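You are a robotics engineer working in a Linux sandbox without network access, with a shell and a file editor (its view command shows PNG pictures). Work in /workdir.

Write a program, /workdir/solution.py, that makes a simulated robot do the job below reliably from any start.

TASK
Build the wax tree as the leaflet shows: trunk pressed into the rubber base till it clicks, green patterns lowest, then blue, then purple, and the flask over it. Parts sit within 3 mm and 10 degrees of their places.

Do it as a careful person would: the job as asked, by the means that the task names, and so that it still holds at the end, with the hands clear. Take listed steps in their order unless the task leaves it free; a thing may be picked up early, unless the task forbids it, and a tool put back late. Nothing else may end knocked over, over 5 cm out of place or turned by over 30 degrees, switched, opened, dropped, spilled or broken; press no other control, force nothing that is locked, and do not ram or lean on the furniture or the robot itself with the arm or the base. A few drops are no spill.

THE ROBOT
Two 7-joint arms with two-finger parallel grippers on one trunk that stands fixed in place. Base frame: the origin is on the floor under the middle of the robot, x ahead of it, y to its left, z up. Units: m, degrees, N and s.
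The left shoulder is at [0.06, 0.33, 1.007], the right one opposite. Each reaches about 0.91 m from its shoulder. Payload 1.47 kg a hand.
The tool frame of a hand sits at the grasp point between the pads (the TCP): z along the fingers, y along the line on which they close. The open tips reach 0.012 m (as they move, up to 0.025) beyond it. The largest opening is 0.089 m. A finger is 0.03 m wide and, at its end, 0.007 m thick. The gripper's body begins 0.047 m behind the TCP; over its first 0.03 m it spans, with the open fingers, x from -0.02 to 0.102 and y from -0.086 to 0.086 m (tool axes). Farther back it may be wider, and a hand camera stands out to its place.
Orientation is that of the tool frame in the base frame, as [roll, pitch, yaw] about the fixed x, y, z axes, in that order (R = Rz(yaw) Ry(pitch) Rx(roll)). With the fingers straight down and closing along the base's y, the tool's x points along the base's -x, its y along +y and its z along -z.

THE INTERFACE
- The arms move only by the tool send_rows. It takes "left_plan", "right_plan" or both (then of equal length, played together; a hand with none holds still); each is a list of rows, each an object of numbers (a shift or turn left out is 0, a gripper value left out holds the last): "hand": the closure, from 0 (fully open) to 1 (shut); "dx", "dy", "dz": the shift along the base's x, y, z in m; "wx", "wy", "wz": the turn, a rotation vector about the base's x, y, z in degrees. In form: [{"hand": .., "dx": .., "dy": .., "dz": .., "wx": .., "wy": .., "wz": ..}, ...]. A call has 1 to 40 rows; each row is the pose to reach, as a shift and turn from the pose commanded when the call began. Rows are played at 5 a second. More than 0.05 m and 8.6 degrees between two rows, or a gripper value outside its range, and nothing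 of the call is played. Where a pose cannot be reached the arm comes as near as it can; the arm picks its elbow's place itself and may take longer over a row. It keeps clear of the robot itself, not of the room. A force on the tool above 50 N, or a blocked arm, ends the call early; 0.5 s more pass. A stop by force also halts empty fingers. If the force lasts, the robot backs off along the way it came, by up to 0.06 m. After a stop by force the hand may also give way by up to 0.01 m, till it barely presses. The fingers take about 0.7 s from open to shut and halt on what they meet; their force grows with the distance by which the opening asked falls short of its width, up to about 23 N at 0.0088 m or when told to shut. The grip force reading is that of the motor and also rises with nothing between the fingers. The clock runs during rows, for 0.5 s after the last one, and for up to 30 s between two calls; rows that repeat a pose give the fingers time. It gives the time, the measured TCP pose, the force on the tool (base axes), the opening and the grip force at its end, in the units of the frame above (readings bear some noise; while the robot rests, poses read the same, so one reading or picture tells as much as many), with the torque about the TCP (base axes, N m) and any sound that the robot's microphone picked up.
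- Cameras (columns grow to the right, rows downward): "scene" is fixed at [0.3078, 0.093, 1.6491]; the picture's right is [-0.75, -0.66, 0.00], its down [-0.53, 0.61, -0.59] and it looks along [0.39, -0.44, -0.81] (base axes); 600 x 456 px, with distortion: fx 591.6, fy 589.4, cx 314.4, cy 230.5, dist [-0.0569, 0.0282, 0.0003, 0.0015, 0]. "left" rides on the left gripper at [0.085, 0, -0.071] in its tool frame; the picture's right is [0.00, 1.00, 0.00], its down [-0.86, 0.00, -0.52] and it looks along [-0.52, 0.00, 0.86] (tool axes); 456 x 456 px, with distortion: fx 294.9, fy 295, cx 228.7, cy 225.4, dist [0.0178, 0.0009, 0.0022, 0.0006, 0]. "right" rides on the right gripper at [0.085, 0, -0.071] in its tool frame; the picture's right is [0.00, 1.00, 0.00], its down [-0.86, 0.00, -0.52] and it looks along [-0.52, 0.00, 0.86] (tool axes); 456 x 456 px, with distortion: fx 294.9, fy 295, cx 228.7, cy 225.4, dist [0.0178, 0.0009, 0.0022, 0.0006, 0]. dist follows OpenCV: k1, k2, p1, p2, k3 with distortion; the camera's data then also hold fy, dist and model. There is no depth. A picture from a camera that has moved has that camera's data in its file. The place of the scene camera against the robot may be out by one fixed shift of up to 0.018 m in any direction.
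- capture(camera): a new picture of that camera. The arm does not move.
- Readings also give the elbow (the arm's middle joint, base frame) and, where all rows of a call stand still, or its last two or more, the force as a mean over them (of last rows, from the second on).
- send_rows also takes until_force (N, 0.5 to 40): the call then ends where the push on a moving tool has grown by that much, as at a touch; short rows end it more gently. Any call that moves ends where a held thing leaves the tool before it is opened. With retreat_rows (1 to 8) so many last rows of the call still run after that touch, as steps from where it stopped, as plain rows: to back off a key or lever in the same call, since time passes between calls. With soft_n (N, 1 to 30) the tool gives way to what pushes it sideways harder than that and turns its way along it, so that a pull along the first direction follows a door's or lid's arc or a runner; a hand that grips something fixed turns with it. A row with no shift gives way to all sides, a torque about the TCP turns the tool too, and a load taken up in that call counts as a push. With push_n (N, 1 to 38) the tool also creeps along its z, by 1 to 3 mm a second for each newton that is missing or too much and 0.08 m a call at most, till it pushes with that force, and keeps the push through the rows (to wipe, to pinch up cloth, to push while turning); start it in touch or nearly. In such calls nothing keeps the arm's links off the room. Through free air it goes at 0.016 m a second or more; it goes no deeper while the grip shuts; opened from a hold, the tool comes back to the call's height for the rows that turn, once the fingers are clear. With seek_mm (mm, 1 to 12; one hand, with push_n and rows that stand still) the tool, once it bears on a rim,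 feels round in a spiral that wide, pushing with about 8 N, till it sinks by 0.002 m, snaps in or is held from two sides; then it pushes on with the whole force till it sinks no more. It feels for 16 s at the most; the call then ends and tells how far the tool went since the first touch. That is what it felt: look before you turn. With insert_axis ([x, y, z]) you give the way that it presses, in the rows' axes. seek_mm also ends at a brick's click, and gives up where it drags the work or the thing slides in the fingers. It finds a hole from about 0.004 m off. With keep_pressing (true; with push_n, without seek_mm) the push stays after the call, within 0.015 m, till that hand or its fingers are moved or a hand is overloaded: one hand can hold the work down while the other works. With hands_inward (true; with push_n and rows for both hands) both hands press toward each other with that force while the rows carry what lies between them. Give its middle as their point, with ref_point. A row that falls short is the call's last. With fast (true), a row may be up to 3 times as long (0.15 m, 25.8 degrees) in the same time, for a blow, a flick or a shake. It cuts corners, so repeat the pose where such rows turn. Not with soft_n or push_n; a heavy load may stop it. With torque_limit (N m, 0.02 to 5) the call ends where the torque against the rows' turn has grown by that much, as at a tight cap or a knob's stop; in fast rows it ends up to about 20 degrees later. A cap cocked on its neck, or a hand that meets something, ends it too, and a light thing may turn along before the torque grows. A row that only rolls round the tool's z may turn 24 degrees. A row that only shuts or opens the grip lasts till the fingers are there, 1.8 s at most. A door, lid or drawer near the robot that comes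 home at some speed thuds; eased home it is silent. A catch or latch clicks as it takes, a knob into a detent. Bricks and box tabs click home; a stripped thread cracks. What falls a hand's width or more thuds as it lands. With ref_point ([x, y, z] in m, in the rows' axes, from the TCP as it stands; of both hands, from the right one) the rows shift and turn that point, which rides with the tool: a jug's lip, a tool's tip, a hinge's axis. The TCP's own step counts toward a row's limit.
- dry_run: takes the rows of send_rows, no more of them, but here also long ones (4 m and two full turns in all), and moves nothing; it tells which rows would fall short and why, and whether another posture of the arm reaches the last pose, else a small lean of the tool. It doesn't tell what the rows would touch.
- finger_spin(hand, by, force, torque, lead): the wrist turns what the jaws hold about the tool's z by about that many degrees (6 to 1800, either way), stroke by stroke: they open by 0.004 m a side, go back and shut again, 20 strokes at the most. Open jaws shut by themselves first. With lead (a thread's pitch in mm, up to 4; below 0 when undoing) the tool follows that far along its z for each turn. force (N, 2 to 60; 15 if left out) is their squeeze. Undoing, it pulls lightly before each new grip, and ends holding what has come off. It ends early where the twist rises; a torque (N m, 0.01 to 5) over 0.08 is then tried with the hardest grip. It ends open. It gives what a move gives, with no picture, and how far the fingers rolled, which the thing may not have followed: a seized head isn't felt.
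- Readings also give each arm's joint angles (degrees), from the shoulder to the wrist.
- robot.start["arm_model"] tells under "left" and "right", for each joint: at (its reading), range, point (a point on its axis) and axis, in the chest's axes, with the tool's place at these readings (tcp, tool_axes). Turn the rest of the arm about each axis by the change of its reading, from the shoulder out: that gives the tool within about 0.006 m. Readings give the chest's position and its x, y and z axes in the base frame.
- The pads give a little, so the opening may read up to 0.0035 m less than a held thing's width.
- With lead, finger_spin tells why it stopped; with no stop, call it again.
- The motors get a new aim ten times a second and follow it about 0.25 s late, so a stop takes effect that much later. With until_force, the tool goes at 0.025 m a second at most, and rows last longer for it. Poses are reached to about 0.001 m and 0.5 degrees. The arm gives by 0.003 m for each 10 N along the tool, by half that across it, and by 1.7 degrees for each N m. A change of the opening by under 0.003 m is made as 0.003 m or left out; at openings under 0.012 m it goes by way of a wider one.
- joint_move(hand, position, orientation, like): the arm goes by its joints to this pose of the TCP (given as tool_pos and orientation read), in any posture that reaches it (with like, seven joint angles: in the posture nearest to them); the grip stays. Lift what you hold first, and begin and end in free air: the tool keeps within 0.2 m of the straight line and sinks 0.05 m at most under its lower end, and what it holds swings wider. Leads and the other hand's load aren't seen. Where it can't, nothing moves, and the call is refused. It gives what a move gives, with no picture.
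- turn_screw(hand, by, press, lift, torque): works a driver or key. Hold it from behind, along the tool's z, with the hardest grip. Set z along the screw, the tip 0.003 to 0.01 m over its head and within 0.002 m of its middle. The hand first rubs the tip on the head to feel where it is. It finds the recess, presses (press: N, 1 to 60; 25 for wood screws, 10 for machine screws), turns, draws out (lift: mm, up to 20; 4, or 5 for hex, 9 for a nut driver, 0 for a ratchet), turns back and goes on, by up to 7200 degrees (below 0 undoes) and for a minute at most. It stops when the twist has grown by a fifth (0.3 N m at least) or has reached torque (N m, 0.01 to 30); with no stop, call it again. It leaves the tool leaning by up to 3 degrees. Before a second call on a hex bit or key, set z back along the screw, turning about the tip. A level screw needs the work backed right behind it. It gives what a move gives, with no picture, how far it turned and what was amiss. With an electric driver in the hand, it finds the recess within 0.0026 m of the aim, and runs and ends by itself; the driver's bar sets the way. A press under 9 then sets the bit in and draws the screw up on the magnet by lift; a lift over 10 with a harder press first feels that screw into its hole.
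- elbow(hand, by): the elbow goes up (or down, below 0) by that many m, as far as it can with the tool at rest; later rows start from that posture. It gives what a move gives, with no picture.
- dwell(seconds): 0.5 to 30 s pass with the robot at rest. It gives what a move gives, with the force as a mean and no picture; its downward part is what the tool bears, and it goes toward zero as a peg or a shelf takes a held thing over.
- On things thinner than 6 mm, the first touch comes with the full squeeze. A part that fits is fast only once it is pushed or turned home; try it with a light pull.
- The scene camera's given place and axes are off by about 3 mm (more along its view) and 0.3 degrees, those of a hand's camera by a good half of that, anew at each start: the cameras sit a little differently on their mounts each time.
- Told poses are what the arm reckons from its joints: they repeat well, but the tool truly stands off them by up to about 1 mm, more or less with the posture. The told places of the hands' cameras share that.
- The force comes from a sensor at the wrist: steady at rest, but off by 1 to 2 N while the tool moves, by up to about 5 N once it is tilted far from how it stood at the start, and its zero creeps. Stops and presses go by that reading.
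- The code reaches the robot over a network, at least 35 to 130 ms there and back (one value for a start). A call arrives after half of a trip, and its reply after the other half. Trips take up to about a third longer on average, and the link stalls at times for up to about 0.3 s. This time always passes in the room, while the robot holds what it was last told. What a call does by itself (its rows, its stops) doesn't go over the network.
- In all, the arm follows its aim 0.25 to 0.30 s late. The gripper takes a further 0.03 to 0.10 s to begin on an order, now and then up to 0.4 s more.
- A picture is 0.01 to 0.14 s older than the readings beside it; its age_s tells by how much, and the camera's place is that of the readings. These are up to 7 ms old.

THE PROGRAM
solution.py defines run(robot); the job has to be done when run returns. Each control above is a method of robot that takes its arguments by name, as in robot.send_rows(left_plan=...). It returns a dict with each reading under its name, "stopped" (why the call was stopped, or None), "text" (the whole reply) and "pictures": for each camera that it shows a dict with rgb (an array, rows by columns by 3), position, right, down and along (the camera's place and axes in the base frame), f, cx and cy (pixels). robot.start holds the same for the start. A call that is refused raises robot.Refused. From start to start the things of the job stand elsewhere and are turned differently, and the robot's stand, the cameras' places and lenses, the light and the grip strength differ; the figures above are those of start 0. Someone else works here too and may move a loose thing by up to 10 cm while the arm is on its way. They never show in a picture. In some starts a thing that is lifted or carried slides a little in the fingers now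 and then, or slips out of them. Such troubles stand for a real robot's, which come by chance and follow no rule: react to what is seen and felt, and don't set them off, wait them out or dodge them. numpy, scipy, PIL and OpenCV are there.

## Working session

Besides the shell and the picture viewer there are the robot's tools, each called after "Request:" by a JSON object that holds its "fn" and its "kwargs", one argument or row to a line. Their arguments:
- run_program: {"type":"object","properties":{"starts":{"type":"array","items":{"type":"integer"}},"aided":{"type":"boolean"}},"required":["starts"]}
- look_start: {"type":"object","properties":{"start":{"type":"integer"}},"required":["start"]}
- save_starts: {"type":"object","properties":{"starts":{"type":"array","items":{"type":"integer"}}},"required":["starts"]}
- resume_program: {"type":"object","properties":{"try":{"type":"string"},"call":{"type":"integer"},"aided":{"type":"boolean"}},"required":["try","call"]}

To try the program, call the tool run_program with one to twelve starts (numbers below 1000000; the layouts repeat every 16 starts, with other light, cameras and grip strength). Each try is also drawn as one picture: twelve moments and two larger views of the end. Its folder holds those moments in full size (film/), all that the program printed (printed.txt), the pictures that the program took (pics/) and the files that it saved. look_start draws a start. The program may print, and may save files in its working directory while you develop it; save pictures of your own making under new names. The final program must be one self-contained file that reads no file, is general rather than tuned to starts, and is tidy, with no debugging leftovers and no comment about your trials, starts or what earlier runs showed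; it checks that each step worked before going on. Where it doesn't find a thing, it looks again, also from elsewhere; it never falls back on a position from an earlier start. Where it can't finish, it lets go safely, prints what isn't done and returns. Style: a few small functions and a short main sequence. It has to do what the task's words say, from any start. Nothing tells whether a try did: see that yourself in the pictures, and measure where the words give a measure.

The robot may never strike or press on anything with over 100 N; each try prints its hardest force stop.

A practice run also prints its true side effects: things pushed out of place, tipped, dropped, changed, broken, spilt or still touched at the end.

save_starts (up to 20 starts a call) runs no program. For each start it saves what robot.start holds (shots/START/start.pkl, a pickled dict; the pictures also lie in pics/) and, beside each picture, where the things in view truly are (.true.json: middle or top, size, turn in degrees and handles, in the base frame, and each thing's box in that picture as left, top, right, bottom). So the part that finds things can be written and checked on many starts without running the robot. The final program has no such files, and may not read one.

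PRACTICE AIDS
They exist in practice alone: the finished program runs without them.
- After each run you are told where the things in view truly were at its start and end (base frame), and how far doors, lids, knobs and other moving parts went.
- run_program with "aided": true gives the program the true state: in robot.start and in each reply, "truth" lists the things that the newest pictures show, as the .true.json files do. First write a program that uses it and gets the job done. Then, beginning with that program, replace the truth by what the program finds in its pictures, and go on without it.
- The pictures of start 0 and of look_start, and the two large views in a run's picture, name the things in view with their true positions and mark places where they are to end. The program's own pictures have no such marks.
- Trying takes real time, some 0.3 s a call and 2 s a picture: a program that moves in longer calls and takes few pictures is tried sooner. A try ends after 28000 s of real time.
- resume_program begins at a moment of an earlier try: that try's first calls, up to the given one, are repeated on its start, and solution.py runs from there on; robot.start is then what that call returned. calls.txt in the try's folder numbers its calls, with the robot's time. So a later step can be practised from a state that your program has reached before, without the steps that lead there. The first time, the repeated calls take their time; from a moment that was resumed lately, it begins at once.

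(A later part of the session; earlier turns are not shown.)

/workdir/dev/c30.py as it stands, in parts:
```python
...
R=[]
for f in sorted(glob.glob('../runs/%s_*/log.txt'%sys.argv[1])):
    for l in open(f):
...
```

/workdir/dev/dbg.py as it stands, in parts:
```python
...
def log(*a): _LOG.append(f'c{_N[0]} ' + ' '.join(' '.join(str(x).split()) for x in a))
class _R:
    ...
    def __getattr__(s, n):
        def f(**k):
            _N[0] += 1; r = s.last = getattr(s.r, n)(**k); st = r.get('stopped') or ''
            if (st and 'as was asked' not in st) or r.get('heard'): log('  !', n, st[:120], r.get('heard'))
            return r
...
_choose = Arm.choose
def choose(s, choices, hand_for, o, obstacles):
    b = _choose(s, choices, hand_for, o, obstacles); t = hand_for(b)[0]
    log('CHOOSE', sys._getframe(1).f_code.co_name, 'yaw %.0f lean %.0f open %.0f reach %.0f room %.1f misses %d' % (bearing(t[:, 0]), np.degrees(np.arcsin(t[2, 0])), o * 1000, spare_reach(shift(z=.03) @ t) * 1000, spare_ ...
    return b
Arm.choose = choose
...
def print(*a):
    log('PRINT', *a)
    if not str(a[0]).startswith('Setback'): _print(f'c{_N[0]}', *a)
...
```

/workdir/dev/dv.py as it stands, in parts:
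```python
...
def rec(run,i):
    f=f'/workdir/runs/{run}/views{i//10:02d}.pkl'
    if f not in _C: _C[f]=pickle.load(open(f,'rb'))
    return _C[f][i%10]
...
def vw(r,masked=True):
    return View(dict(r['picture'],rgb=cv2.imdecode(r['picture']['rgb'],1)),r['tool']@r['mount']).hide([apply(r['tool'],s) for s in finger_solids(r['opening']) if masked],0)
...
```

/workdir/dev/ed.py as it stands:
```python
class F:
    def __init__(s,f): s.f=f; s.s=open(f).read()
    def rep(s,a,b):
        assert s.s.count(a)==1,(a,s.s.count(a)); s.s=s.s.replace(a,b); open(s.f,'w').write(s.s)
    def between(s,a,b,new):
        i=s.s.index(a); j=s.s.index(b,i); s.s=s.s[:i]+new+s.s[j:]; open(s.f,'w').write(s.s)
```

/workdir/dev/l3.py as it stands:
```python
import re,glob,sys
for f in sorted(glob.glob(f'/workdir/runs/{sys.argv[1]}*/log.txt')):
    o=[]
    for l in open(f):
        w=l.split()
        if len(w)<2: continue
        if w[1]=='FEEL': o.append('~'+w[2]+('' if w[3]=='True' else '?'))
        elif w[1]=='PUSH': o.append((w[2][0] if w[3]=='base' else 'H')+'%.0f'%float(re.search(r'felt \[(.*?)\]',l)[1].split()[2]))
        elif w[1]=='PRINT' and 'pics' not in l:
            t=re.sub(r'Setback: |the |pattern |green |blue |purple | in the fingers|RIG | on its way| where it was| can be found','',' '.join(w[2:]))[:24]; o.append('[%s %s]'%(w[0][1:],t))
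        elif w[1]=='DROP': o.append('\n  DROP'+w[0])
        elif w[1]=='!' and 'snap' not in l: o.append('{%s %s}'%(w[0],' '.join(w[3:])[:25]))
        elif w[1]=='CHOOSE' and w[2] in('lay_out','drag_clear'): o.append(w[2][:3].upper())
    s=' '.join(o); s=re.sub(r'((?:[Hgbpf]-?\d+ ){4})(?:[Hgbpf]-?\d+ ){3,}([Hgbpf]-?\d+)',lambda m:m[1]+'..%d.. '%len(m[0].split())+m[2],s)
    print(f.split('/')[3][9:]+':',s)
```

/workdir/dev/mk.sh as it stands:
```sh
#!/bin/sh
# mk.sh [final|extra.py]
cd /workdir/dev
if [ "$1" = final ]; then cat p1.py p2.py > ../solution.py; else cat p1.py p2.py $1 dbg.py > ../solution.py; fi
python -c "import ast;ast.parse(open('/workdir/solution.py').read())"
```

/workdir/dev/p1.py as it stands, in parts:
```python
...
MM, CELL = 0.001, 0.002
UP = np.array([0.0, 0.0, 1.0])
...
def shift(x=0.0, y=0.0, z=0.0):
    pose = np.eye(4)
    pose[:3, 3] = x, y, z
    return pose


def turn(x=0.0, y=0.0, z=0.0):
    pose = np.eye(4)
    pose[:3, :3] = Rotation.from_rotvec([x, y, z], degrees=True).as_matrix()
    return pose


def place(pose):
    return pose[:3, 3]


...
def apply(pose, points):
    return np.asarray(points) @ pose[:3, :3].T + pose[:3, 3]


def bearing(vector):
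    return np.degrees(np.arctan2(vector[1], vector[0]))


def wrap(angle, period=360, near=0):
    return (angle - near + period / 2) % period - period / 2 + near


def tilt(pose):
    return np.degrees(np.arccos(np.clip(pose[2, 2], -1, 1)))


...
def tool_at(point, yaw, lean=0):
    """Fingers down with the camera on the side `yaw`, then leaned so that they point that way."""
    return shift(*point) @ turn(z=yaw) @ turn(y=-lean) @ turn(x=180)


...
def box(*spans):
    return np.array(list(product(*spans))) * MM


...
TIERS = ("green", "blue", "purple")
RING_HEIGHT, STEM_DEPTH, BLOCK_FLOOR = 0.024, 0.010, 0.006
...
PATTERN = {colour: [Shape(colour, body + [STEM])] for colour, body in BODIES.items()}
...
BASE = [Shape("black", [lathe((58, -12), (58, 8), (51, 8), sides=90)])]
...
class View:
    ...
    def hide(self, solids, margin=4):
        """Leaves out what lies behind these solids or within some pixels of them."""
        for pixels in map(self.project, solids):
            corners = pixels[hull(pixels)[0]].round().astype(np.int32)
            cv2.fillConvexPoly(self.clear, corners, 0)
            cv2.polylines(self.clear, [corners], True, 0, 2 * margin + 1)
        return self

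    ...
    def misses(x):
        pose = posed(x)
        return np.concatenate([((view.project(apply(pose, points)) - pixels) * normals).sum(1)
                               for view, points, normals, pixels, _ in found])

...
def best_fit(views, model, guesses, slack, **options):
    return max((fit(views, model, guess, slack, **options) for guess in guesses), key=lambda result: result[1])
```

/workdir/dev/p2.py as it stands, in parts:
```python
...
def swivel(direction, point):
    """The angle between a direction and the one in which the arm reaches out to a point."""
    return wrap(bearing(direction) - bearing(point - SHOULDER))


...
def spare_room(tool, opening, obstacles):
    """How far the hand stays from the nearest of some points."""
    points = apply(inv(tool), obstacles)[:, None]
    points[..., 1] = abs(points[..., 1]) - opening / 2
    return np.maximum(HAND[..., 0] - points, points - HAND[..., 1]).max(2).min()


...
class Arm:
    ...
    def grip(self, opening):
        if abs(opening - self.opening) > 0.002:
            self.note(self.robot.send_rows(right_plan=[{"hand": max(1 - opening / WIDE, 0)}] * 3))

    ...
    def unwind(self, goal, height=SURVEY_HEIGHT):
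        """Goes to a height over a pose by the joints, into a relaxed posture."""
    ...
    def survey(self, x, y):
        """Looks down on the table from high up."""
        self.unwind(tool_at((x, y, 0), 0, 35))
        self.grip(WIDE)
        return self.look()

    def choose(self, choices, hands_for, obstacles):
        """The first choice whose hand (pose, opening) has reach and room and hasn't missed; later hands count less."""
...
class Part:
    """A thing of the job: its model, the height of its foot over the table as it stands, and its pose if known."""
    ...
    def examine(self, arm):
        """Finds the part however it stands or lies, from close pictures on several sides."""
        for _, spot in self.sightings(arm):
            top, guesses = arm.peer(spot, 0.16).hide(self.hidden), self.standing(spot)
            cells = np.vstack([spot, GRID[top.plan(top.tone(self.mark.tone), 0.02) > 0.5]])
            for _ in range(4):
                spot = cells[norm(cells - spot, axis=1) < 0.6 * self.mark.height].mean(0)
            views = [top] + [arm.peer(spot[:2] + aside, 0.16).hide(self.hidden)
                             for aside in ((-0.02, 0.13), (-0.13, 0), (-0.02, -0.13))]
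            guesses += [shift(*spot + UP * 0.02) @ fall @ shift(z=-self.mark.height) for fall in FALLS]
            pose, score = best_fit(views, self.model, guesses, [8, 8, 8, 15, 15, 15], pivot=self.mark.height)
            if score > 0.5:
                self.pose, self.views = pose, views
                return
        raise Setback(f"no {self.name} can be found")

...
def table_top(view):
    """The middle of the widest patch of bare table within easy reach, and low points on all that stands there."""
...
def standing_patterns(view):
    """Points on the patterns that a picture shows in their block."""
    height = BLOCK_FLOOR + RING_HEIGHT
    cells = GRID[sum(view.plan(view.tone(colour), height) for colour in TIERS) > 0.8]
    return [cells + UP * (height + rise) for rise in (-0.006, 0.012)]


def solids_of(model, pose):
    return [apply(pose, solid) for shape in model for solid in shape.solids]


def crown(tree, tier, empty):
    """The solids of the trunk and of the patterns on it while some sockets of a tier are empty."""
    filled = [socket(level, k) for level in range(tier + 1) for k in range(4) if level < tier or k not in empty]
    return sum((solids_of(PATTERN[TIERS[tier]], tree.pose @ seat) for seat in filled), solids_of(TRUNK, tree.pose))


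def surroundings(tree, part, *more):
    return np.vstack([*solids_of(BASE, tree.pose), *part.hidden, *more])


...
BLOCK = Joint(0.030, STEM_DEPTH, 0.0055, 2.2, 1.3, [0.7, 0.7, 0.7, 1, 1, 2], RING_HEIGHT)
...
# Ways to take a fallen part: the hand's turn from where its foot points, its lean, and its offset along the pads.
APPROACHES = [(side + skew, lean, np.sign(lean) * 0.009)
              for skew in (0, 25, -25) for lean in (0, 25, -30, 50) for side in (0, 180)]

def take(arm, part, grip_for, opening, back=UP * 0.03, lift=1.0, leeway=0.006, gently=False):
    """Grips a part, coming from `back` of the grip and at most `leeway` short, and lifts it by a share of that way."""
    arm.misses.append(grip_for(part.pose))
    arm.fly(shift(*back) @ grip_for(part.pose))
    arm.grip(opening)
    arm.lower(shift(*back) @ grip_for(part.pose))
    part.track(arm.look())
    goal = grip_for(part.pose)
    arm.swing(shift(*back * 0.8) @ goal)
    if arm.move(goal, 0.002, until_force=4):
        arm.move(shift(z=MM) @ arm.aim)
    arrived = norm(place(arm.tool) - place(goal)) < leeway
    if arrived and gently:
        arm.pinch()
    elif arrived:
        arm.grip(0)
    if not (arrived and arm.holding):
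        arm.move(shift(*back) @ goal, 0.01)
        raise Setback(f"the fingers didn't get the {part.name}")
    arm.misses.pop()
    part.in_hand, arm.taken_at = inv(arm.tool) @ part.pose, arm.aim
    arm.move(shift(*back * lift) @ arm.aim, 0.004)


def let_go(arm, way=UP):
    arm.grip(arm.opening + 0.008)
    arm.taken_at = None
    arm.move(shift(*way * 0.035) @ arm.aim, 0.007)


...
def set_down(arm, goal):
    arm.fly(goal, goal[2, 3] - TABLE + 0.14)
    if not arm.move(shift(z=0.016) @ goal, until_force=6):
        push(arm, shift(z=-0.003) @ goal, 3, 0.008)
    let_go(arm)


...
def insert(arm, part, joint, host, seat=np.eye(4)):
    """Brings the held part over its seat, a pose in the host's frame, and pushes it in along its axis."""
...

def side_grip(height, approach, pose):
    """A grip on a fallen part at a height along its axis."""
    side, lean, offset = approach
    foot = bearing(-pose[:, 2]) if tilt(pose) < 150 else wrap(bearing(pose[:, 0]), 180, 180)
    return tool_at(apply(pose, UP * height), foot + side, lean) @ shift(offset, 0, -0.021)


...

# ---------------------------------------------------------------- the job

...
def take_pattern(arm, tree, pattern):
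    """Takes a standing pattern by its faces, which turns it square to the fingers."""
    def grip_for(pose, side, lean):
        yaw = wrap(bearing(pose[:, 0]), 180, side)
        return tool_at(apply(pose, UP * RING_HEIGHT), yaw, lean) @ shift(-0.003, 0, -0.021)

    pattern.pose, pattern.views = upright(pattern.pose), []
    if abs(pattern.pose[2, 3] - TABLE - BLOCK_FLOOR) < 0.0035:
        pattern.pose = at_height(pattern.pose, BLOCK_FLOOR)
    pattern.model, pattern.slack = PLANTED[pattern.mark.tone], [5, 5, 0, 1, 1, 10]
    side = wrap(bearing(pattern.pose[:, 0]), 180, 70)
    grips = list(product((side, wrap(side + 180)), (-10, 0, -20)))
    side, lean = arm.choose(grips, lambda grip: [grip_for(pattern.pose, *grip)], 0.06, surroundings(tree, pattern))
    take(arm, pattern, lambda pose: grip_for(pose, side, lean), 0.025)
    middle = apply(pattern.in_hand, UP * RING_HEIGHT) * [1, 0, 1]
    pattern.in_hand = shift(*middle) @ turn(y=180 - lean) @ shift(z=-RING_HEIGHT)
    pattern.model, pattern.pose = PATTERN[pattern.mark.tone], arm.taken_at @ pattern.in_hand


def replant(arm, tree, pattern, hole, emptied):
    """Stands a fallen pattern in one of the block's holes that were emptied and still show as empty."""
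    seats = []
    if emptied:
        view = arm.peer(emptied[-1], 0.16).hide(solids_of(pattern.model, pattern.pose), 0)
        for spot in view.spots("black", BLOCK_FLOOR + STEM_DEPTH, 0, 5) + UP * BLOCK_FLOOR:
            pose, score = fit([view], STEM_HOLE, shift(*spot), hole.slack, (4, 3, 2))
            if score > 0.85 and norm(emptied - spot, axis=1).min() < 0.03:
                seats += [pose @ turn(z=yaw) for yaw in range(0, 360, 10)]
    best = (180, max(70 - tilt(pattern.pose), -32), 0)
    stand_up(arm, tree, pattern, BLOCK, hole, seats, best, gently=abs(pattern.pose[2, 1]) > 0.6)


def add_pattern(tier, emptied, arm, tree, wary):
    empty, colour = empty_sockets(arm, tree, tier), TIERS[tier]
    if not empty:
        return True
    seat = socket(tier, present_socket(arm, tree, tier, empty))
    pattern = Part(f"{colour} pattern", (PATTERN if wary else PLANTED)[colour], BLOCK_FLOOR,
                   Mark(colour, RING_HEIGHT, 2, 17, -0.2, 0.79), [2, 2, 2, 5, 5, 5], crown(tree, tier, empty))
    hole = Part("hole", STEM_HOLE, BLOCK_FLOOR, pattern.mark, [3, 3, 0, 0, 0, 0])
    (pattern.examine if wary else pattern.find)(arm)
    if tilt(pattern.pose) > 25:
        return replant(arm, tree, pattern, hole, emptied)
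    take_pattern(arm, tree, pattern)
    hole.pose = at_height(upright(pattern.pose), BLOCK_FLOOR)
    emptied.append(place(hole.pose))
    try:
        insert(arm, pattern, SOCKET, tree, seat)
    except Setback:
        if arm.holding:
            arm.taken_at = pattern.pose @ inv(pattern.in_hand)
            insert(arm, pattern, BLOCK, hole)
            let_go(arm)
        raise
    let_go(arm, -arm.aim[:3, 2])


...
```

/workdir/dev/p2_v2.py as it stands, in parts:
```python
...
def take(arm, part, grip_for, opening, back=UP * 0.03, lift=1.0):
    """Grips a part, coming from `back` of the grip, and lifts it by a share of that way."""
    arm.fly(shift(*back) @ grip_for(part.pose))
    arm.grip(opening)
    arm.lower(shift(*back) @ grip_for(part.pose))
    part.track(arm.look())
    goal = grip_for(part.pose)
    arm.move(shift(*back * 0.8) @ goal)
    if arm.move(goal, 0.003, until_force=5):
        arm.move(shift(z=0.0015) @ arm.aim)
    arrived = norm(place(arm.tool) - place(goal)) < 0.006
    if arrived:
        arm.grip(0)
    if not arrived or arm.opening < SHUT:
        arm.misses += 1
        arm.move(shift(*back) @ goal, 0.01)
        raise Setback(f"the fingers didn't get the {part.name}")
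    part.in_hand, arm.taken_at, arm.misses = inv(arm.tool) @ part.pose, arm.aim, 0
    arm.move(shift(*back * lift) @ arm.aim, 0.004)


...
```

View /workdir/v/m.png

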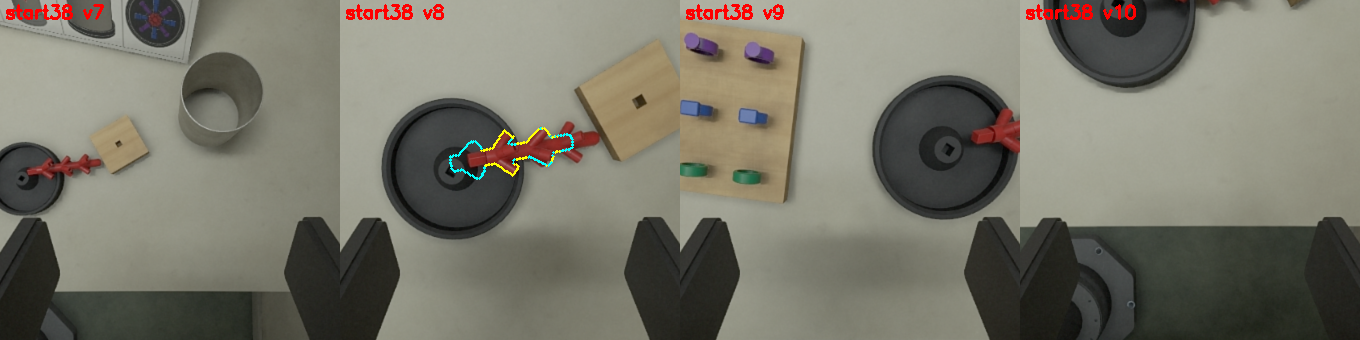

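```bash
cd /workdir/dev; python - <<'E'
from ed import F
f=F('p2.py')
f.rep('''            pose, score = best_fit(views, self.model, guesses, [8, 8, 8, 15, 15, 15], pivot=self.mark.height)
            if score > 0.5:''','''            for _ in range(2):
                pose, score = best_fit(views, self.model, guesses, [8, 8, 8, 15, 15, 15], pivot=self.mark.height)
                guesses = [pose @ shift(z=share * self.mark.height) @ turn(z=roll)
                           for share in (0, 0.45, -0.45) for roll in range(0, 180, 45)]
            if score > 0.5:''')
f.between('''APPROACHES =''','''def take(''','''APPROACHES = [(yaw, lean, offset * MM) for yaw in sorted(range(0, 360, 15), key=lambda yaw: abs(wrap(yaw, 180)))
              for lean, offset in ((0, 0), (0, 9), (0, -9), (25, 9), (-25, -9), (50, 9))]


''')
f.between('''def take(''','''    arm.misses.append''','''def take(arm, part, grip_for, opening, back=UP * 0.03, lift=1.0, gently=False):
    """Grips a part, coming from `back` of the grip, and lifts it by a share of that way."""
''')
f.rep('''place(goal)) < leeway''','''place(goal)) < 0.006''')
f.between('''def side_grip(''','''# ---------------------------------------------------------------- the job''','''def low_grip(model, height, approach, pose):
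    """The hand's pose and opening for a grip on a fallen part at a height along its axis."""
    yaw, lean, offset = approach
    foot = bearing(-pose[:, 2]) if tilt(pose) < 150 else wrap(bearing(pose[:, 0]), 180, 180)
    middle, points = apply(pose, UP * height), np.vstack(solids_of(model, pose))
    tool = tool_at(middle, foot + yaw, lean) @ shift(offset, 0, -0.021)
    across = apply(inv(tool), points[norm(points - middle, axis=1) < 0.025])[:, 1]
    too_low = max(points[:, 2].min() - apply(tool, box((-15, 15), (0,), (25,)))[:, 2].min(), 0)
    return shift(z=too_low) @ tool @ shift(y=(across.min() + across.max()) / 2), np.ptp(across) + 0.007


def lay_out(arm, part, spot, next_hand, obstacles):
    """Lays the held part, foot first, on a spot of the table, turned so that there is room for the next grip."""
    def hands_for(yaw):
        tools = [shift(*spot) @ turn(z=yaw + off) @ tool_at((*-middle[:2], 0.024), 0, lean) for off in (0, -20, 20)]
        return [(tools[0], arm.opening + 0.008)] + [next_hand(tool @ part.in_hand) for tool in tools[1:]]

    lean = min(range(-32, 63, 2), key=lambda lean: abs(tilt(tool_at(UP, 0, lean) @ part.in_hand) - 76) + abs(lean) / 2)
    middle = apply(tool_at(UP, 0, lean) @ part.in_hand, UP * part.mark.height)
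    set_down(arm, hands_for(arm.choose(sorted(range(-150, 151, 15), key=abs), hands_for, obstacles))[0][0])


def stand_up(arm, tree, part, joint, host, seats, best):
    """Stands a fallen part in one of the host's seats or, if the `best` approach is barred, lays it out for that."""
    def placing(seat):
        return seat @ shift(z=0.005) @ inv(part.in_hand)

    body, hand_for = solids_of(part.model, part.pose), partial(low_grip, part.model, joint.pivot)
    overview = arm.survey(0.54, -0.3).hide([*part.hidden, *body])
    spot, clutter = table_top(overview)
    obstacles = surroundings(tree, part, clutter, *standing_patterns(overview))
    nearby = surroundings(tree, part, clutter, *standing_patterns(part.views.pop(0).hide(body)))
    approach = arm.choose([best] + APPROACHES, lambda approach: [hand_for(approach, part.pose)], nearby)
    opening = hand_for(approach, part.pose)[1]
    take(arm, part, lambda pose: hand_for(approach, pose)[0], opening, UP * 0.05, gently=joint is BLOCK)
    seats = [seat for seat in seats if abs(placing(seat)[2, 1]) < 0.17 and tilt(placing(seat)) > 104]
    if approach != best or not seats:
        return lay_out(arm, part, spot, partial(hand_for, best), obstacles)
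    seats.sort(key=lambda seat: abs(swivel(placing(seat)[:, 0], place(seat))))
    host.pose = arm.choose(seats, lambda seat: [(placing(seat), arm.opening + 0.008)], obstacles)
    arm.unwind(placing(host.pose), 0.2 + norm(place(part.in_hand)))
    insert(arm, part, joint, host)
    let_go(arm)


''')
f.rep('''    side, lean = arm.choose(grips, lambda grip: [grip_for(pattern.pose, *grip)], 0.06, surroundings(tree, pattern))''','''    side, lean = arm.choose(grips, lambda grip: [(grip_for(pattern.pose, *grip), 0.06)], surroundings(tree, pattern))''')
f.between('''    best = (180, max(70''','''def add_pattern''','''    stand_up(arm, tree, pattern, BLOCK, hole, seats, (180, -19, -0.003))


''')
E
cat > c32.py <<'E'
from dv import *
import re
exec(open('p2.py').read())
class A(Arm):
    def __init__(s): s.misses=[]
for run in sorted(glob.glob('/workdir/runs/025_*')):
    L=open(run+'/log.txt').read().split('\n'); run=run.split('/')[-1]; new=False
    for l in L:
        m=re.search(r'fit track v(\d+) red\+black',l)
        if m: tv=int(m[1])
        if 'DROP' in l: new=True
        m=re.search(r'fit examine v(\d+),\d+,\d+,(\d+) (green|blue|purple) q (\S+)',l)
        if m and new and float(m[4])>.5:
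            P=rec(run,int(m[1]))['fits'][0][2]
            if tilt(P)<25: continue
            new=False; tier=TIERS.index(m[3]); tree=Part('b',BASE,0,None,None); tree.pose=rec(run,tv)['fits'][-1][2]
            part=Part('p',PATTERN[m[3]],0,None,None,crown(tree,tier,[0,1,2,3] if tier else [])); body=solids_of(part.model,P)
            ov=vw(rec(run,int(m[2])+2)).hide([*part.hidden,*body]); spot,cl=table_top(ov)
            near=surroundings(tree,part,cl,*standing_patterns(vw(rec(run,int(m[1]))).hide(part.hidden).hide(body)))
            h=partial(low_grip,part.model,RING_HEIGHT); a=A().choose([(180,-19,-.003)]+APPROACHES,lambda a:[h(a,P)],near); t,o=h(a,P)
            print(run[9:],m[1],m[3],(place(P)*1000).round(),'tilt %.0f ax %.2f'%(tilt(P),abs(P[2,1])),a,'open %.0f room %.1f'%(o*1000,spare_room(t,o,near)*1000))
E
time python c32.py
```

```text
33 44 green [ 612. -144.  759.] tilt 85 ax 0.86 (180, 0, -0.009000000000000001) open 28 room 4.2
33 93 blue [ 637. -347.  742.] tilt 83 ax 0.99 (240, 0, 0.0) open 42 room -1.1
33 132 purple [ 688. -293.  757.] tilt 76 ax 0.25 (0, 0, 0.009000000000000001) open 19 room 4.7
36 29 green [ 663. -268.  744.] tilt 89 ax 1.00 (180, 25, 0.009000000000000001) open 28 room 5.1
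36 153 purple [ 671. -284.  743.] tilt 86 ax 0.99 (30, 0, 0.009000000000000001) open 32 room 3.7
37 38 green [ 582. -306.  742.] tilt 83 ax 0.85 (180, -19, -0.003) open 28 room 15.8
37 156 purple [ 672. -174.  757.] tilt 71 ax 0.01 (45, 0, 0.0) open 37 room 6.2
40 81 blue [ 638. -433.  742.] tilt 83 ax 0.99 (90, 50, 0.009000000000000001) open 43 room -0.3
40 140 purple [ 807. -221.  742.] tilt 86 ax 1.00 (0, 25, 0.009000000000000001) open 28 room 17.5
42 30 green [ 659. -208.  759.] tilt 83 ax 0.89 (135, 0, -0.009000000000000001) open 35 room 6.4
42 91 blue [ 616. -335.  776.] tilt 180 ax 0.00 (180, 50, 0.009000000000000001) open 17 room 16.6
42 160 purple [ 629. -279.  743.] tilt 87 ax 1.00 (0, 0, 0.0) open 28 room 8.5
45 30 green [ 654. -312.  743.] tilt 89 ax 0.99 (240, 0, 0.009000000000000001) open 39 room 5.9
45 89 blue [ 700. -308.  771.] tilt 134 ax 0.01 (165, 0, 0.009000000000000001) open 22 room 2.9
45 148 purple [ 688. -200.  759.] tilt 86 ax 1.00 (240, 0, 0.0) open 44 room 7.4
real	0m7.730s
user	0m7.335s
sys	0m0.526s
```

```bash
cd /workdir/dev; for r in 011_start0 011_start10 012_start3 012_start5 017_start0 017_start7 019_start36 019_start38 020_start43; do grep -A1 "held thing left" ../runs/$r/log.txt | sed -E 's/\(right hand\).*//; s/ f \[.*//' | tr '\n' ' ' | cut -c1-150; echo; done; grep -H "thud" ../runs/0{08,10,11,12,18,21,22,23,24}_*/log.txt | cut -c9-70 | head -20; python - <<'E'
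from ed import F
f=F('dbg.py')
f.rep('''def choose(s, choices, hand_for, o, obstacles):
    b = _choose(s, choices, hand_for, o, obstacles); t = hand_for(b)[0]''','''def choose(s, choices, hand_for, obstacles):
    b = _choose(s, choices, hand_for, obstacles); t, o = hand_for(b)[0]''')
f.rep("len(s.misses)))\n","len(s.misses)), np.round(b, 3) if isinstance(b, tuple) else '')\n")
f.rep("_N[0] += 1; r =","_N[0] += 1; assert _N[0] < 2000 and len(_V) < 420; r =")
E
sed -i 's/^RIG = .*/RIG = dict(p=1.0, trunk=1, flask=0, stop=1, seed=5, greens=2)/' rig.py; ./mk.sh rig.py
```

```text
c369   ! send_rows stopped in row 5  c369   mv [ 710.6 -282.6  925.9] yaw 13  HALT err [-0.  0.  0. -0. -0. -0.] 

c182   ! send_rows stopped in row 4  c182   mv [ 637.2 -384.4  924.9] yaw -31  HALT err [-0. -0.  0. -0. -0.  0.] 

c161 ! send_rows stopped in row 3  c161 mv set_down [ 544. -322. 784.] yaw -119 lean 30 6  off [ 0. -0.3 17. ] 

c192 ! send_rows stopped in row 1  c193 mv take [ 549.2 -310.7 819.6] yaw 40 lean 30   off [0.6 0.3 0.5] 

c94 ! send_rows stopped in row 4  c94 mv rise [ 662. -274.4 925.5] yaw 122 lean -10   off [-0.2 -0.4 0.3] 

c1374 ! send_rows stopped in row 4  c1374 mv fly [ 570.7 -303.4 904. ] yaw -135 lean -22   off [ -7.7 -69.3 0. ] 

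c704 ! send_rows stopped in row 7  c704 mv fly [ 636.8 -400.6 925.9] yaw 22 lean 35   off [-5.8 67.8 0.3] 

c723 ! send_rows stopped in row 5  c723 mv rise [ 788.7 -615.4 1013.9] yaw -35 lean 40   off [0.7 0.1 1.2] 

c129 ! send_rows stopped in row 14  c129 mv fly [ 689.4 -340.5 925.3] yaw -74 lean 35   off [-22.3 53.8 -0.1] 

011_start0/log.txt:c369   ! send_rows stopped in row 5 (right 
011_start10/log.txt:c182   ! send_rows stopped in row 4 (right
012_start0/log.txt:c56 ! send_rows  thud
012_start0/log.txt:c130 ! send_rows  thud
012_start1/log.txt:c57 ! send_rows  thud
012_start1/log.txt:c130 ! send_rows  thud
012_start2/log.txt:c57 ! send_rows  thud
012_start2/log.txt:c122 ! send_rows  thud
012_start3/log.txt:c56 ! send_rows  thud
012_start3/log.txt:c129 ! send_rows  thud
012_start4/log.txt:c56 ! send_rows  thud
012_start4/log.txt:c135 ! send_rows  thud
012_start5/log.txt:c57 ! send_rows  thud
012_start5/log.txt:c131 ! send_rows  thudgrep: ../runs/008_*/log.txt: No such file or directory
```

Request:
{"fn": "run_program", "kwargs": {
  "starts": [33,36,37,38,40,42,43,45],
  "aided": true
}}

```text
start 33: the program ran to its end; ended at 2186 s after 1218 calls; force stops 0; side effects: tr bezel1 broken; picture: runs/026_start33/film.png
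truly, at the start (base frame, m): rubber sprue base middle [0.705, -0.38, 0.752], turned -90.0 degrees; wax band pattern middle [0.606, -0.136, 0.763], turned -99.0 degrees; wax band pattern middle [0.599, -0.177, 0.763], turned -99.0 degrees; wax band pattern middle [0.592, -0.218, 0.763], turned -99.0 degrees; wax band pattern middle [0.585, -0.26, 0.763], turned -99.0 degrees; wax signet pattern middle [0.651, -0.143, 0.764], turned -99.0 degrees; wax signet pattern middle [0.644, -0.184, 0.764], turned -99.0 degrees; wax signet pattern middle [0.637, -0.226, 0.764], turned -99.0 degrees; wax signet pattern middle [0.631, -0.267, 0.764], turned -99.0 degrees; wax bezel pattern middle [0.696, -0.151, 0.766], turned -99.0 degrees; wax bezel pattern middle [0.69, -0.192, 0.766], turned -99.0 degrees; wax bezel pattern middle [0.683, -0.233, 0.766], turned -99.0 degrees; wax bezel pattern middle [0.676, -0.275, 0.766], turned -99.0 degrees; casting flask middle [0.803, -0.509, 0.805], turned -85.0 degrees; wax sprue trunk middle [0.607, -0.592, 0.801], turned -84.0 degrees; trunk holder middle [0.607, -0.592, 0.75], turned -84.0 degrees
truly, at the end (base frame, m): rubber sprue base middle [0.715, -0.383, 0.752], turned -28.0 degrees; wax band pattern middle [0.694, -0.389, 0.791], turned -173.0 degrees; wax band pattern middle [0.72, -0.403, 0.791], turned -62.0 degrees; wax band pattern middle [0.735, -0.376, 0.791], turned 28.0 degrees; wax band pattern middle [0.676, -0.322, 0.744], turned 171.0 degrees; wax signet pattern middle [0.651, -0.143, 0.764], turned -101.0 degrees; wax signet pattern middle [0.643, -0.185, 0.764], turned -101.0 degrees; wax signet pattern middle [0.695, -0.372, 0.819], turned -39.0 degrees; wax signet pattern middle [0.627, -0.268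, 0.764], turned -101.0 degrees; wax bezel pattern middle [0.696, -0.152, 0.766], turned -101.0 degrees; wax bezel pattern middle [0.708, -0.36, 0.846], turned -85.0 degrees; wax bezel pattern middle [0.681, -0.234, 0.766], turned -101.0 degrees; wax bezel pattern middle [0.673, -0.276, 0.766], turned -101.0 degrees; casting flask middle [0.803, -0.509, 0.805], turned -85.0 degrees; wax sprue trunk middle [0.715, -0.383, 0.806], turned -118.0 degrees; pattern block middle [0.639, -0.205, 0.748], turned -101.0 degrees
c1218 The wax tree is built.
c1218 pics 286 setbacks 19 real s 2196

start 36: the program ran to its end; ended at 1970 s after 1133 calls; force stops 0; side effects: none; picture: runs/026_start36/film.png
truly, at the start (base frame, m): rubber sprue base middle [0.688, -0.374, 0.752], turned -56.0 degrees; wax band pattern middle [0.6, -0.072, 0.763], turned -102.0 degrees; wax band pattern middle [0.592, -0.114, 0.763], turned -102.0 degrees; wax band pattern middle [0.583, -0.155, 0.763], turned -102.0 degrees; wax band pattern middle [0.575, -0.196, 0.763], turned -102.0 degrees; wax signet pattern middle [0.645, -0.082, 0.764], turned -102.0 degrees; wax signet pattern middle [0.637, -0.123, 0.764], turned -102.0 degrees; wax signet pattern middle [0.628, -0.164, 0.764], turned -102.0 degrees; wax signet pattern middle [0.62, -0.205, 0.764], turned -102.0 degrees; wax bezel pattern middle [0.69, -0.091, 0.766], turned -102.0 degrees; wax bezel pattern middle [0.682, -0.132, 0.766], turned -102.0 degrees; wax bezel pattern middle [0.673, -0.173, 0.766], turned -102.0 degrees; wax bezel pattern middle [0.665, -0.214, 0.766], turned -102.0 degrees; casting flask middle [0.68, -0.67, 0.805], turned -67.0 degrees; wax sprue trunk middle [0.599, -0.549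, 0.801], turned -93.0 degrees; trunk holder middle [0.599, -0.549, 0.75], turned -93.0 degrees
truly, at the end (base frame, m): rubber sprue base middle [0.692, -0.375, 0.752], turned -27.0 degrees; wax band pattern middle [0.713, -0.368, 0.791], turned 6.0 degrees; wax band pattern middle [0.685, -0.355, 0.791], turned 118.0 degrees; wax band pattern middle [0.698, -0.395, 0.791], turned -62.0 degrees; wax band pattern middle [0.672, -0.382, 0.791], turned -173.0 degrees; wax signet pattern middle [0.646, -0.082, 0.764], turned -102.0 degrees; wax signet pattern middle [0.574, -0.195, 0.764], turned -80.0 degrees; wax signet pattern middle [0.63, -0.164, 0.764], turned -102.0 degrees; wax signet pattern middle [0.672, -0.366, 0.819], turned -39.0 degrees; wax bezel pattern middle [0.691, -0.091, 0.766], turned -102.0 degrees; wax bezel pattern middle [0.682, -0.132, 0.766], turned -103.0 degrees; wax bezel pattern middle [0.675, -0.173, 0.766], turned -102.0 degrees; wax bezel pattern middle [0.685, -0.353, 0.847], turned 106.0 degrees; casting flask middle [0.68, -0.67, 0.805], turned -67.0 degrees; wax sprue trunk middle [0.692, -0.375, 0.806], turned -27.0 degrees; pattern block middle [0.634, -0.143, 0.748], turned -102.0 degrees
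c1133 The wax tree is built.
c1133 pics 208 setbacks 6 real s 1960

start 37: the program ran to its end; ended at 1442 s after 798 calls; force stops 0; side effects: none; picture: runs/026_start37/film.png
truly, at the start (base frame, m): rubber sprue base middle [0.687, -0.418, 0.752], turned -83.0 degrees; wax band pattern middle [0.607, -0.126, 0.763], turned -56.0 degrees; wax band pattern middle [0.63, -0.161, 0.763], turned -56.0 degrees; wax band pattern middle [0.654, -0.196, 0.763], turned -56.0 degrees; wax band pattern middle [0.677, -0.231, 0.763], turned -56.0 degrees; wax signet pattern middle [0.645, -0.101, 0.764], turned -56.0 degrees; wax signet pattern middle [0.669, -0.136, 0.764], turned -56.0 degrees; wax signet pattern middle [0.692, -0.171, 0.764], turned -56.0 degrees; wax signet pattern middle [0.715, -0.206, 0.764], turned -56.0 degrees; wax bezel pattern middle [0.684, -0.075, 0.766], turned -56.0 degrees; wax bezel pattern middle [0.707, -0.11, 0.766], turned -56.0 degrees; wax bezel pattern middle [0.73, -0.145, 0.766], turned -56.0 degrees; wax bezel pattern middle [0.753, -0.18, 0.766], turned -56.0 degrees; casting flask middle [0.731, -0.643, 0.805], turned -93.0 degrees; wax sprue trunk middle [0.556, -0.479, 0.801], turned -96.0 degrees; trunk holder middle [0.556, -0.479, 0.75], turned -96.0 degrees
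truly, at the end (base frame, m): rubber sprue base middle [0.686, -0.416, 0.752], turned -83.0 degrees; wax band pattern middle [0.607, -0.126, 0.763], turned -56.0 degrees; wax band pattern middle [0.63, -0.161, 0.763], turned -56.0 degrees; wax band pattern middle [0.654, -0.196, 0.763], turned -56.0 degrees; wax band pattern middle [0.677, -0.231, 0.763], turned -56.0 degrees; wax signet pattern middle [0.645, -0.101, 0.764], turned -56.0 degrees; wax signet pattern middle [0.669, -0.136, 0.764], turned -56.0 degrees; wax signet pattern middle [0.692, -0.171, 0.764], turned -56.0 degrees; wax signet pattern middle [0.715, -0.206, 0.764], turned -56.0 degrees; wax bezel pattern middle [0.684, -0.075, 0.766], turned -56.0 degrees; wax bezel pattern middle [0.707, -0.11, 0.766], turned -56.0 degrees; wax bezel pattern middle [0.73, -0.145, 0.766], turned -56.0 degrees; wax bezel pattern middle [0.753, -0.18, 0.766], turned -56.0 degrees; casting flask middle [0.731, -0.643, 0.805], turned -93.0 degrees; wax sprue trunk middle [0.612, -0.578, 0.757], turned 106.0 degrees; trunk holder middle [0.556, -0.479, 0.75], turned -96.0 degrees
c798 Not done: pressing in the trunk, setting the green patterns, setting the blue patterns, setting the purple patterns, putting the flask over the tree
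c798 pics 247 setbacks 20 real s 1415

start 38: the program ran to its end; ended at 2622 s after 1574 calls; force stops 0; side effects: none; picture: runs/026_start38/film.png
truly, at the start (base frame, m): rubber sprue base middle [0.665, -0.365, 0.752], turned -122.0 degrees; wax band pattern middle [0.662, -0.084, 0.763], turned -98.0 degrees; wax band pattern middle [0.656, -0.126, 0.763], turned -98.0 degrees; wax band pattern middle [0.65, -0.167, 0.763], turned -98.0 degrees; wax band pattern middle [0.645, -0.209, 0.763], turned -98.0 degrees; wax signet pattern middle [0.708, -0.09, 0.764], turned -98.0 degrees; wax signet pattern middle [0.702, -0.132, 0.764], turned -98.0 degrees; wax signet pattern middle [0.696, -0.174, 0.764], turned -98.0 degrees; wax signet pattern middle [0.69, -0.215, 0.764], turned -98.0 degrees; wax bezel pattern middle [0.753, -0.097, 0.766], turned -98.0 degrees; wax bezel pattern middle [0.747, -0.138, 0.766], turned -98.0 degrees; wax bezel pattern middle [0.741, -0.18, 0.766], turned -98.0 degrees; wax bezel pattern middle [0.736, -0.222, 0.766], turned -98.0 degrees; casting flask middle [0.768, -0.66, 0.805], turned -127.0 degrees; wax sprue trunk middle [0.72, -0.514, 0.801], turned -59.0 degrees; scrap tray middle [0.695, 0.1, 0.754], turned -90.0 degrees
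truly, at the end (base frame, m): rubber sprue base middle [0.666, -0.363, 0.752], turned 63.0 degrees; wax band pattern middle [0.686, -0.356, 0.791], turned 28.0 degrees; wax band pattern middle [0.657, -0.115, 0.764], turned -149.0 degrees; wax band pattern middle [0.673, -0.383, 0.791], turned -66.0 degrees; wax band pattern middle [0.66, -0.343, 0.791], turned 116.0 degrees; wax signet pattern middle [0.709, -0.089, 0.764], turned -98.0 degrees; wax signet pattern middle [0.703, -0.131, 0.764], turned -98.0 degrees; wax signet pattern middle [0.697, -0.172, 0.764], turned -98.0 degrees; wax signet pattern middle [0.561, -0.28, 0.752], turned 45.0 degrees; wax bezel pattern middle [0.755, -0.096, 0.766], turned -98.0 degrees; wax bezel pattern middle [0.659, -0.341, 0.847], turned 108.0 degrees; wax bezel pattern middle [0.743, -0.179, 0.766], turned -98.0 degrees; wax bezel pattern middle [0.736, -0.22, 0.766], turned -98.0 degrees; casting flask middle [0.768, -0.66, 0.805], turned -127.0 degrees; wax sprue trunk middle [0.666, -0.363, 0.806], turned 63.0 degrees; pattern block middle [0.7, -0.151, 0.748], turned -98.0 degrees
c1574 The wax tree is built.
c1574 pics 297 setbacks 10 real s 2422

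start 40: the program ran to its end; ended at 1720 s after 831 calls; force stops 0; side effects: none; picture: runs/026_start40/film.png
truly, at the start (base frame, m): rubber sprue base middle [0.727, -0.41, 0.752], turned -94.0 degrees; wax band pattern middle [0.657, -0.122, 0.763], turned -112.0 degrees; wax band pattern middle [0.641, -0.161, 0.763], turned -112.0 degrees; wax band pattern middle [0.625, -0.2, 0.763], turned -112.0 degrees; wax band pattern middle [0.61, -0.239, 0.763], turned -112.0 degrees; wax signet pattern middle [0.699, -0.139, 0.764], turned -112.0 degrees; wax signet pattern middle [0.684, -0.178, 0.764], turned -112.0 degrees; wax signet pattern middle [0.668, -0.217, 0.764], turned -112.0 degrees; wax signet pattern middle [0.653, -0.256, 0.764], turned -112.0 degrees; wax bezel pattern middle [0.742, -0.156, 0.766], turned -112.0 degrees; wax bezel pattern middle [0.726, -0.195, 0.766], turned -112.0 degrees; wax bezel pattern middle [0.711, -0.234, 0.766], turned -112.0 degrees; wax bezel pattern middle [0.695, -0.273, 0.766], turned -112.0 degrees; casting flask middle [0.737, -0.623, 0.805], turned -70.0 degrees; wax sprue trunk middle [0.599, -0.467, 0.801], turned -77.0 degrees; trunk holder middle [0.599, -0.467, 0.75], turned -77.0 degrees
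truly, at the end (base frame, m): rubber sprue base middle [0.727, -0.41, 0.752], turned -94.0 degrees; wax band pattern middle [0.657, -0.122, 0.763], turned -112.0 degrees; wax band pattern middle [0.641, -0.161, 0.763], turned -112.0 degrees; wax band pattern middle [0.625, -0.2, 0.763], turned -112.0 degrees; wax band pattern middle [0.61, -0.239, 0.763], turned -112.0 degrees; wax signet pattern middle [0.699, -0.139, 0.764], turned -112.0 degrees; wax signet pattern middle [0.684, -0.178, 0.764], turned -112.0 degrees; wax signet pattern middle [0.668, -0.217, 0.764], turned -112.0 degrees; wax signet pattern middle [0.653, -0.256, 0.764], turned -112.0 degrees; wax bezel pattern middle [0.742, -0.156, 0.766], turned -112.0 degrees; wax bezel pattern middle [0.726, -0.195, 0.766], turned -112.0 degrees; wax bezel pattern middle [0.711, -0.234, 0.766], turned -112.0 degrees; wax bezel pattern middle [0.695, -0.273, 0.766], turned -112.0 degrees; casting flask middle [0.737, -0.623, 0.805], turned -70.0 degrees; wax sprue trunk middle [0.58, -0.35, 0.757], turned -76.0 degrees; trunk holder middle [0.599, -0.467, 0.75], turned -77.0 degrees
c831 Not done: pressing in the trunk, setting the green patterns, setting the blue patterns, setting the purple patterns, putting the flask over the tree
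c831 pics 203 setbacks 20 real s 1652

start 42: the program ran to its end; ended at 1778 s after 989 calls; force stops 0; side effects: none; picture: runs/026_start42/film.png
truly, at the start (base frame, m): rubber sprue base middle [0.682, -0.415, 0.752], turned -83.0 degrees; wax band pattern middle [0.649, -0.112, 0.763], turned -106.0 degrees; wax band pattern middle [0.638, -0.152, 0.763], turned -106.0 degrees; wax band pattern middle [0.627, -0.193, 0.763], turned -106.0 degrees; wax band pattern middle [0.615, -0.233, 0.763], turned -106.0 degrees; wax signet pattern middle [0.694, -0.125, 0.764], turned -106.0 degrees; wax signet pattern middle [0.682, -0.165, 0.764], turned -106.0 degrees; wax signet pattern middle [0.671, -0.205, 0.764], turned -106.0 degrees; wax signet pattern middle [0.659, -0.246, 0.764], turned -106.0 degrees; wax bezel pattern middle [0.738, -0.137, 0.766], turned -106.0 degrees; wax bezel pattern middle [0.726, -0.178, 0.766], turned -106.0 degrees; wax bezel pattern middle [0.715, -0.218, 0.766], turned -106.0 degrees; wax bezel pattern middle [0.704, -0.258, 0.766], turned -106.0 degrees; casting flask middle [0.778, -0.649, 0.805], turned -58.0 degrees; wax sprue trunk middle [0.594, -0.593, 0.801], turned -65.0 degrees; scrap tray middle [0.695, 0.1, 0.754], turned -90.0 degrees
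truly, at the end (base frame, m): rubber sprue base middle [0.683, -0.413, 0.752], turned -31.0 degrees; wax band pattern middle [0.677, -0.392, 0.791], turned 116.0 degrees; wax band pattern middle [0.662, -0.418, 0.791], turned -177.0 degrees; wax band pattern middle [0.703, -0.407, 0.791], turned 22.0 degrees; wax band pattern middle [0.688, -0.433, 0.791], turned -87.0 degrees; wax signet pattern middle [0.562, -0.357, 0.752], turned -105.0 degrees; wax signet pattern middle [0.679, -0.164, 0.765], turned -107.0 degrees; wax signet pattern middle [0.668, -0.205, 0.764], turned -104.0 degrees; wax signet pattern middle [0.633, -0.317, 0.752], turned 82.0 degrees; wax bezel pattern middle [0.735, -0.137, 0.766], turned -107.0 degrees; wax bezel pattern middle [0.722, -0.177, 0.766], turned -107.0 degrees; wax bezel pattern middle [0.709, -0.218, 0.766], turned -107.0 degrees; wax bezel pattern middle [0.677, -0.39, 0.847], turned 98.0 degrees; casting flask middle [0.778, -0.649, 0.805], turned -58.0 degrees; wax sprue trunk middle [0.683, -0.413, 0.806], turned -31.0 degrees; pattern block middle [0.672, -0.185, 0.748], turned -107.0 degrees
c989 The wax tree is built.
c989 pics 177 setbacks 5 real s 1784

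start 43: the program ran to its end; ended at 1931 s after 1095 calls; force stops 0; side effects: none; picture: runs/026_start43/film.png
truly, at the start (base frame, m): rubber sprue base middle [0.704, -0.399, 0.752], turned -58.0 degrees; wax band pattern middle [0.652, -0.033, 0.763], turned -108.0 degrees; wax band pattern middle [0.639, -0.073, 0.763], turned -108.0 degrees; wax band pattern middle [0.626, -0.113, 0.763], turned -108.0 degrees; wax band pattern middle [0.613, -0.153, 0.763], turned -108.0 degrees; wax signet pattern middle [0.696, -0.047, 0.764], turned -108.0 degrees; wax signet pattern middle [0.683, -0.087, 0.764], turned -108.0 degrees; wax signet pattern middle [0.67, -0.127, 0.764], turned -108.0 degrees; wax signet pattern middle [0.657, -0.167, 0.764], turned -108.0 degrees; wax bezel pattern middle [0.74, -0.061, 0.766], turned -108.0 degrees; wax bezel pattern middle [0.727, -0.101, 0.766], turned -108.0 degrees; wax bezel pattern middle [0.714, -0.141, 0.766], turned -108.0 degrees; wax bezel pattern middle [0.701, -0.181, 0.766], turned -108.0 degrees; casting flask middle [0.8, -0.592, 0.805], turned -73.0 degrees; wax sprue trunk middle [0.601, -0.573, 0.801], turned -112.0 degrees; trunk holder middle [0.601, -0.573, 0.75], turned -112.0 degrees
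truly, at the end (base frame, m): rubber sprue base middle [0.709, -0.404, 0.752], turned -30.0 degrees; wax band pattern middle [0.673, -0.098, 0.77], turned -173.0 degrees; wax band pattern middle [0.716, -0.424, 0.791], turned -74.0 degrees; wax band pattern middle [0.689, -0.409, 0.791], turned -176.0 degrees; wax band pattern middle [0.73, -0.398, 0.791], turned 4.0 degrees; wax signet pattern middle [0.695, -0.048, 0.764], turned -107.0 degrees; wax signet pattern middle [0.684, -0.087, 0.764], turned -107.0 degrees; wax signet pattern middle [0.67, -0.127, 0.764], turned -98.0 degrees; wax signet pattern middle [0.69, -0.393, 0.819], turned 153.0 degrees; wax bezel pattern middle [0.739, -0.062, 0.766], turned -107.0 degrees; wax bezel pattern middle [0.727, -0.102, 0.766], turned -107.0 degrees; wax bezel pattern middle [0.588, -0.286, 0.744], turned 150.0 degrees; wax bezel pattern middle [0.702, -0.183, 0.766], turned -108.0 degrees; casting flask middle [0.8, -0.592, 0.805], turned -73.0 degrees; wax sprue trunk middle [0.709, -0.404, 0.806], turned -30.0 degrees; pattern block middle [0.676, -0.108, 0.748], turned -107.0 degrees
c1095 The wax tree is built.
c1095 pics 210 setbacks 11 real s 1910

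start 45: the program ran to its end; ended at 1774 s after 875 calls; force stops 0; side effects: none; picture: runs/026_start45/film.png
truly, at the start (base frame, m): rubber sprue base middle [0.744, -0.357, 0.752], turned -85.0 degrees; wax band pattern middle [0.62, -0.103, 0.763], turned -84.0 degrees; wax band pattern middle [0.625, -0.144, 0.763], turned -84.0 degrees; wax band pattern middle [0.63, -0.186, 0.763], turned -84.0 degrees; wax band pattern middle [0.634, -0.228, 0.763], turned -84.0 degrees; wax signet pattern middle [0.666, -0.097, 0.764], turned -84.0 degrees; wax signet pattern middle [0.671, -0.139, 0.764], turned -84.0 degrees; wax signet pattern middle [0.675, -0.181, 0.764], turned -84.0 degrees; wax signet pattern middle [0.68, -0.223, 0.764], turned -84.0 degrees; wax bezel pattern middle [0.712, -0.092, 0.766], turned -84.0 degrees; wax bezel pattern middle [0.716, -0.134, 0.766], turned -84.0 degrees; wax bezel pattern middle [0.721, -0.176, 0.766], turned -84.0 degrees; wax bezel pattern middle [0.726, -0.218, 0.766], turned -84.0 degrees; casting flask middle [0.844, -0.521, 0.805], turned -81.0 degrees; wax sprue trunk middle [0.581, -0.479, 0.801], turned -129.0 degrees; trunk holder middle [0.581, -0.479, 0.75], turned -129.0 degrees
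truly, at the end (base frame, m): rubber sprue base middle [0.747, -0.359, 0.752], turned -85.0 degrees; wax band pattern middle [0.62, -0.103, 0.763], turned -84.0 degrees; wax band pattern middle [0.625, -0.144, 0.763], turned -84.0 degrees; wax band pattern middle [0.63, -0.186, 0.763], turned -84.0 degrees; wax band pattern middle [0.634, -0.228, 0.763], turned -84.0 degrees; wax signet pattern middle [0.666, -0.097, 0.764], turned -84.0 degrees; wax signet pattern middle [0.671, -0.139, 0.764], turned -84.0 degrees; wax signet pattern middle [0.675, -0.181, 0.764], turned -84.0 degrees; wax signet pattern middle [0.68, -0.223, 0.764], turned -84.0 degrees; wax bezel pattern middle [0.712, -0.092, 0.766], turned -84.0 degrees; wax bezel pattern middle [0.716, -0.134, 0.766], turned -84.0 degrees; wax bezel pattern middle [0.721, -0.176, 0.766], turned -84.0 degrees; wax bezel pattern middle [0.726, -0.218, 0.766], turned -84.0 degrees; casting flask middle [0.844, -0.521, 0.805], turned -81.0 degrees; wax sprue trunk middle [0.598, -0.334, 0.757], turned -90.0 degrees; trunk holder middle [0.581, -0.479, 0.75], turned -129.0 degrees
c875 Not done: pressing in the trunk, setting the green patterns, setting the blue patterns, setting the purple patterns, putting the flask over the tree
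c875 pics 218 setbacks 20 real s 1687
```

```bash
cd /workdir/dev; cat > l4 <<'E'
#!/bin/sh
python l3.py $1 | sed -E 's/~[-A0-9.?]+ //g; s/\{c[0-9]+ thud[^}]*\}//g; s/\[[0-9]+ rig drop\] //; s/ \[[0-9]+ The wax tree is built.\]//; s/fingers didn.t get [a-z]*/miss/g; s/ can.t get down/ down/g; s/stopped in row ([0-9]+) [^}]*/stop\1/g; s/a part slipped out of fi/slip/g' | cut -c1-${2:-200}
E
chmod +x l4; ./l4 026
```

```text
33:  
  DROPc22 [52 it found no way there; n] [89 it found no way there; n] [128 base is no longer] [165 it found no way there; n] [202 it found no way there; n] [241 base is no longer] [276 miss] LAY LAY t
  DROPc564 [591 miss] [619 miss] [651 miss] [683 miss] [711 miss] [743 miss] [771 miss] [772 tier end 3]  
  DROPc789 LAY H2 b1 [972 tier end 1]  
  DROPc990 LAY {c1080 stop3} [1081 slip] H4 p1 [1218 tier end 1]
36:  
  DROPc22 t2 g2 g0 g0  
  DROPc198 LAY H5  
  DROPc336 LAY LAY H5 g0 [593 tier end 4]  
  DROPc611 [650 is no longer] LAY H4 LAY H4 b8 b8 b8 b1 [956 tier end 1]  
  DROPc974 LAY H4 p1 [1133 tier end 1]
37:  
  DROPc22 [50 miss] [88 miss] [161 miss] [199 miss] [229 miss] [267 miss] [297 miss] [335 miss] [365 miss] [403 miss] [433 miss] [471 miss] [501 miss] [539 miss] [569 miss] LAY LAY [681 it found no wa
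38:  
  DROPc22 t2 g1 g1 g1  
  DROPc220 LAY H2  
  DROPc339 [393 hole is no longer] [454 hole is no longer] H12 H8 H2 LAY H9 H9 H9 H10 H10 H9 [675 hole is no longer] H10 H10 H10 [786 hole is no longer] H10 H9 H8 H8 H6 H2 [891 tier end 3]  
  DROPc909 [1032 miss] LAY LAY LAY LAY LAY LAY [1388 tier end 0]  
  DROPc1406 LAY H2 p9 p2 [1574 tier end 1]
40:  
  DROPc22 LAY LAY [120 it found no way there; n] [157 it found no way there; n] [194 it found no way there; n] [231 it found no way there; n] [268 it found no way there; n] [305 it found no way there;
42: 
  DROPc22 t2 g1 g1 g1  
  DROPc197  
  DROPc223 LAY H4 g1 [390 tier end 4]  
  DROPc408 LAY LAY LAY LAY LAY LAY LAY [759 tier end 0]  
  DROPc777 LAY LAY H4 p1 [989 tier end 1]
43:  
  DROPc22 LAY t2 [124 trunk is no longer] [150 trunk is no longer] {c211 stop4} [211 slip] g1 g0 g0 H10 H10 H4 LAY H10 H10 H9 H8 H8 H5 [527 tier end 3]  
  DROPc545 H4 b1 [637 tier end 1]  
  DROPc655 [710 slip] [770 slip]  [838 slip] LAY LAY [953 slip] H10 [1024 slip] LAY [1095 tier end 0]
45:  
  DROPc22 [50 miss] LAY LAY [154 it found no way there; n] [191 it found no way there; n] t4 LAY [314 it found no way there; n] [351 it found no way there; n] [388 it found no way there; n] [425 it fo
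```

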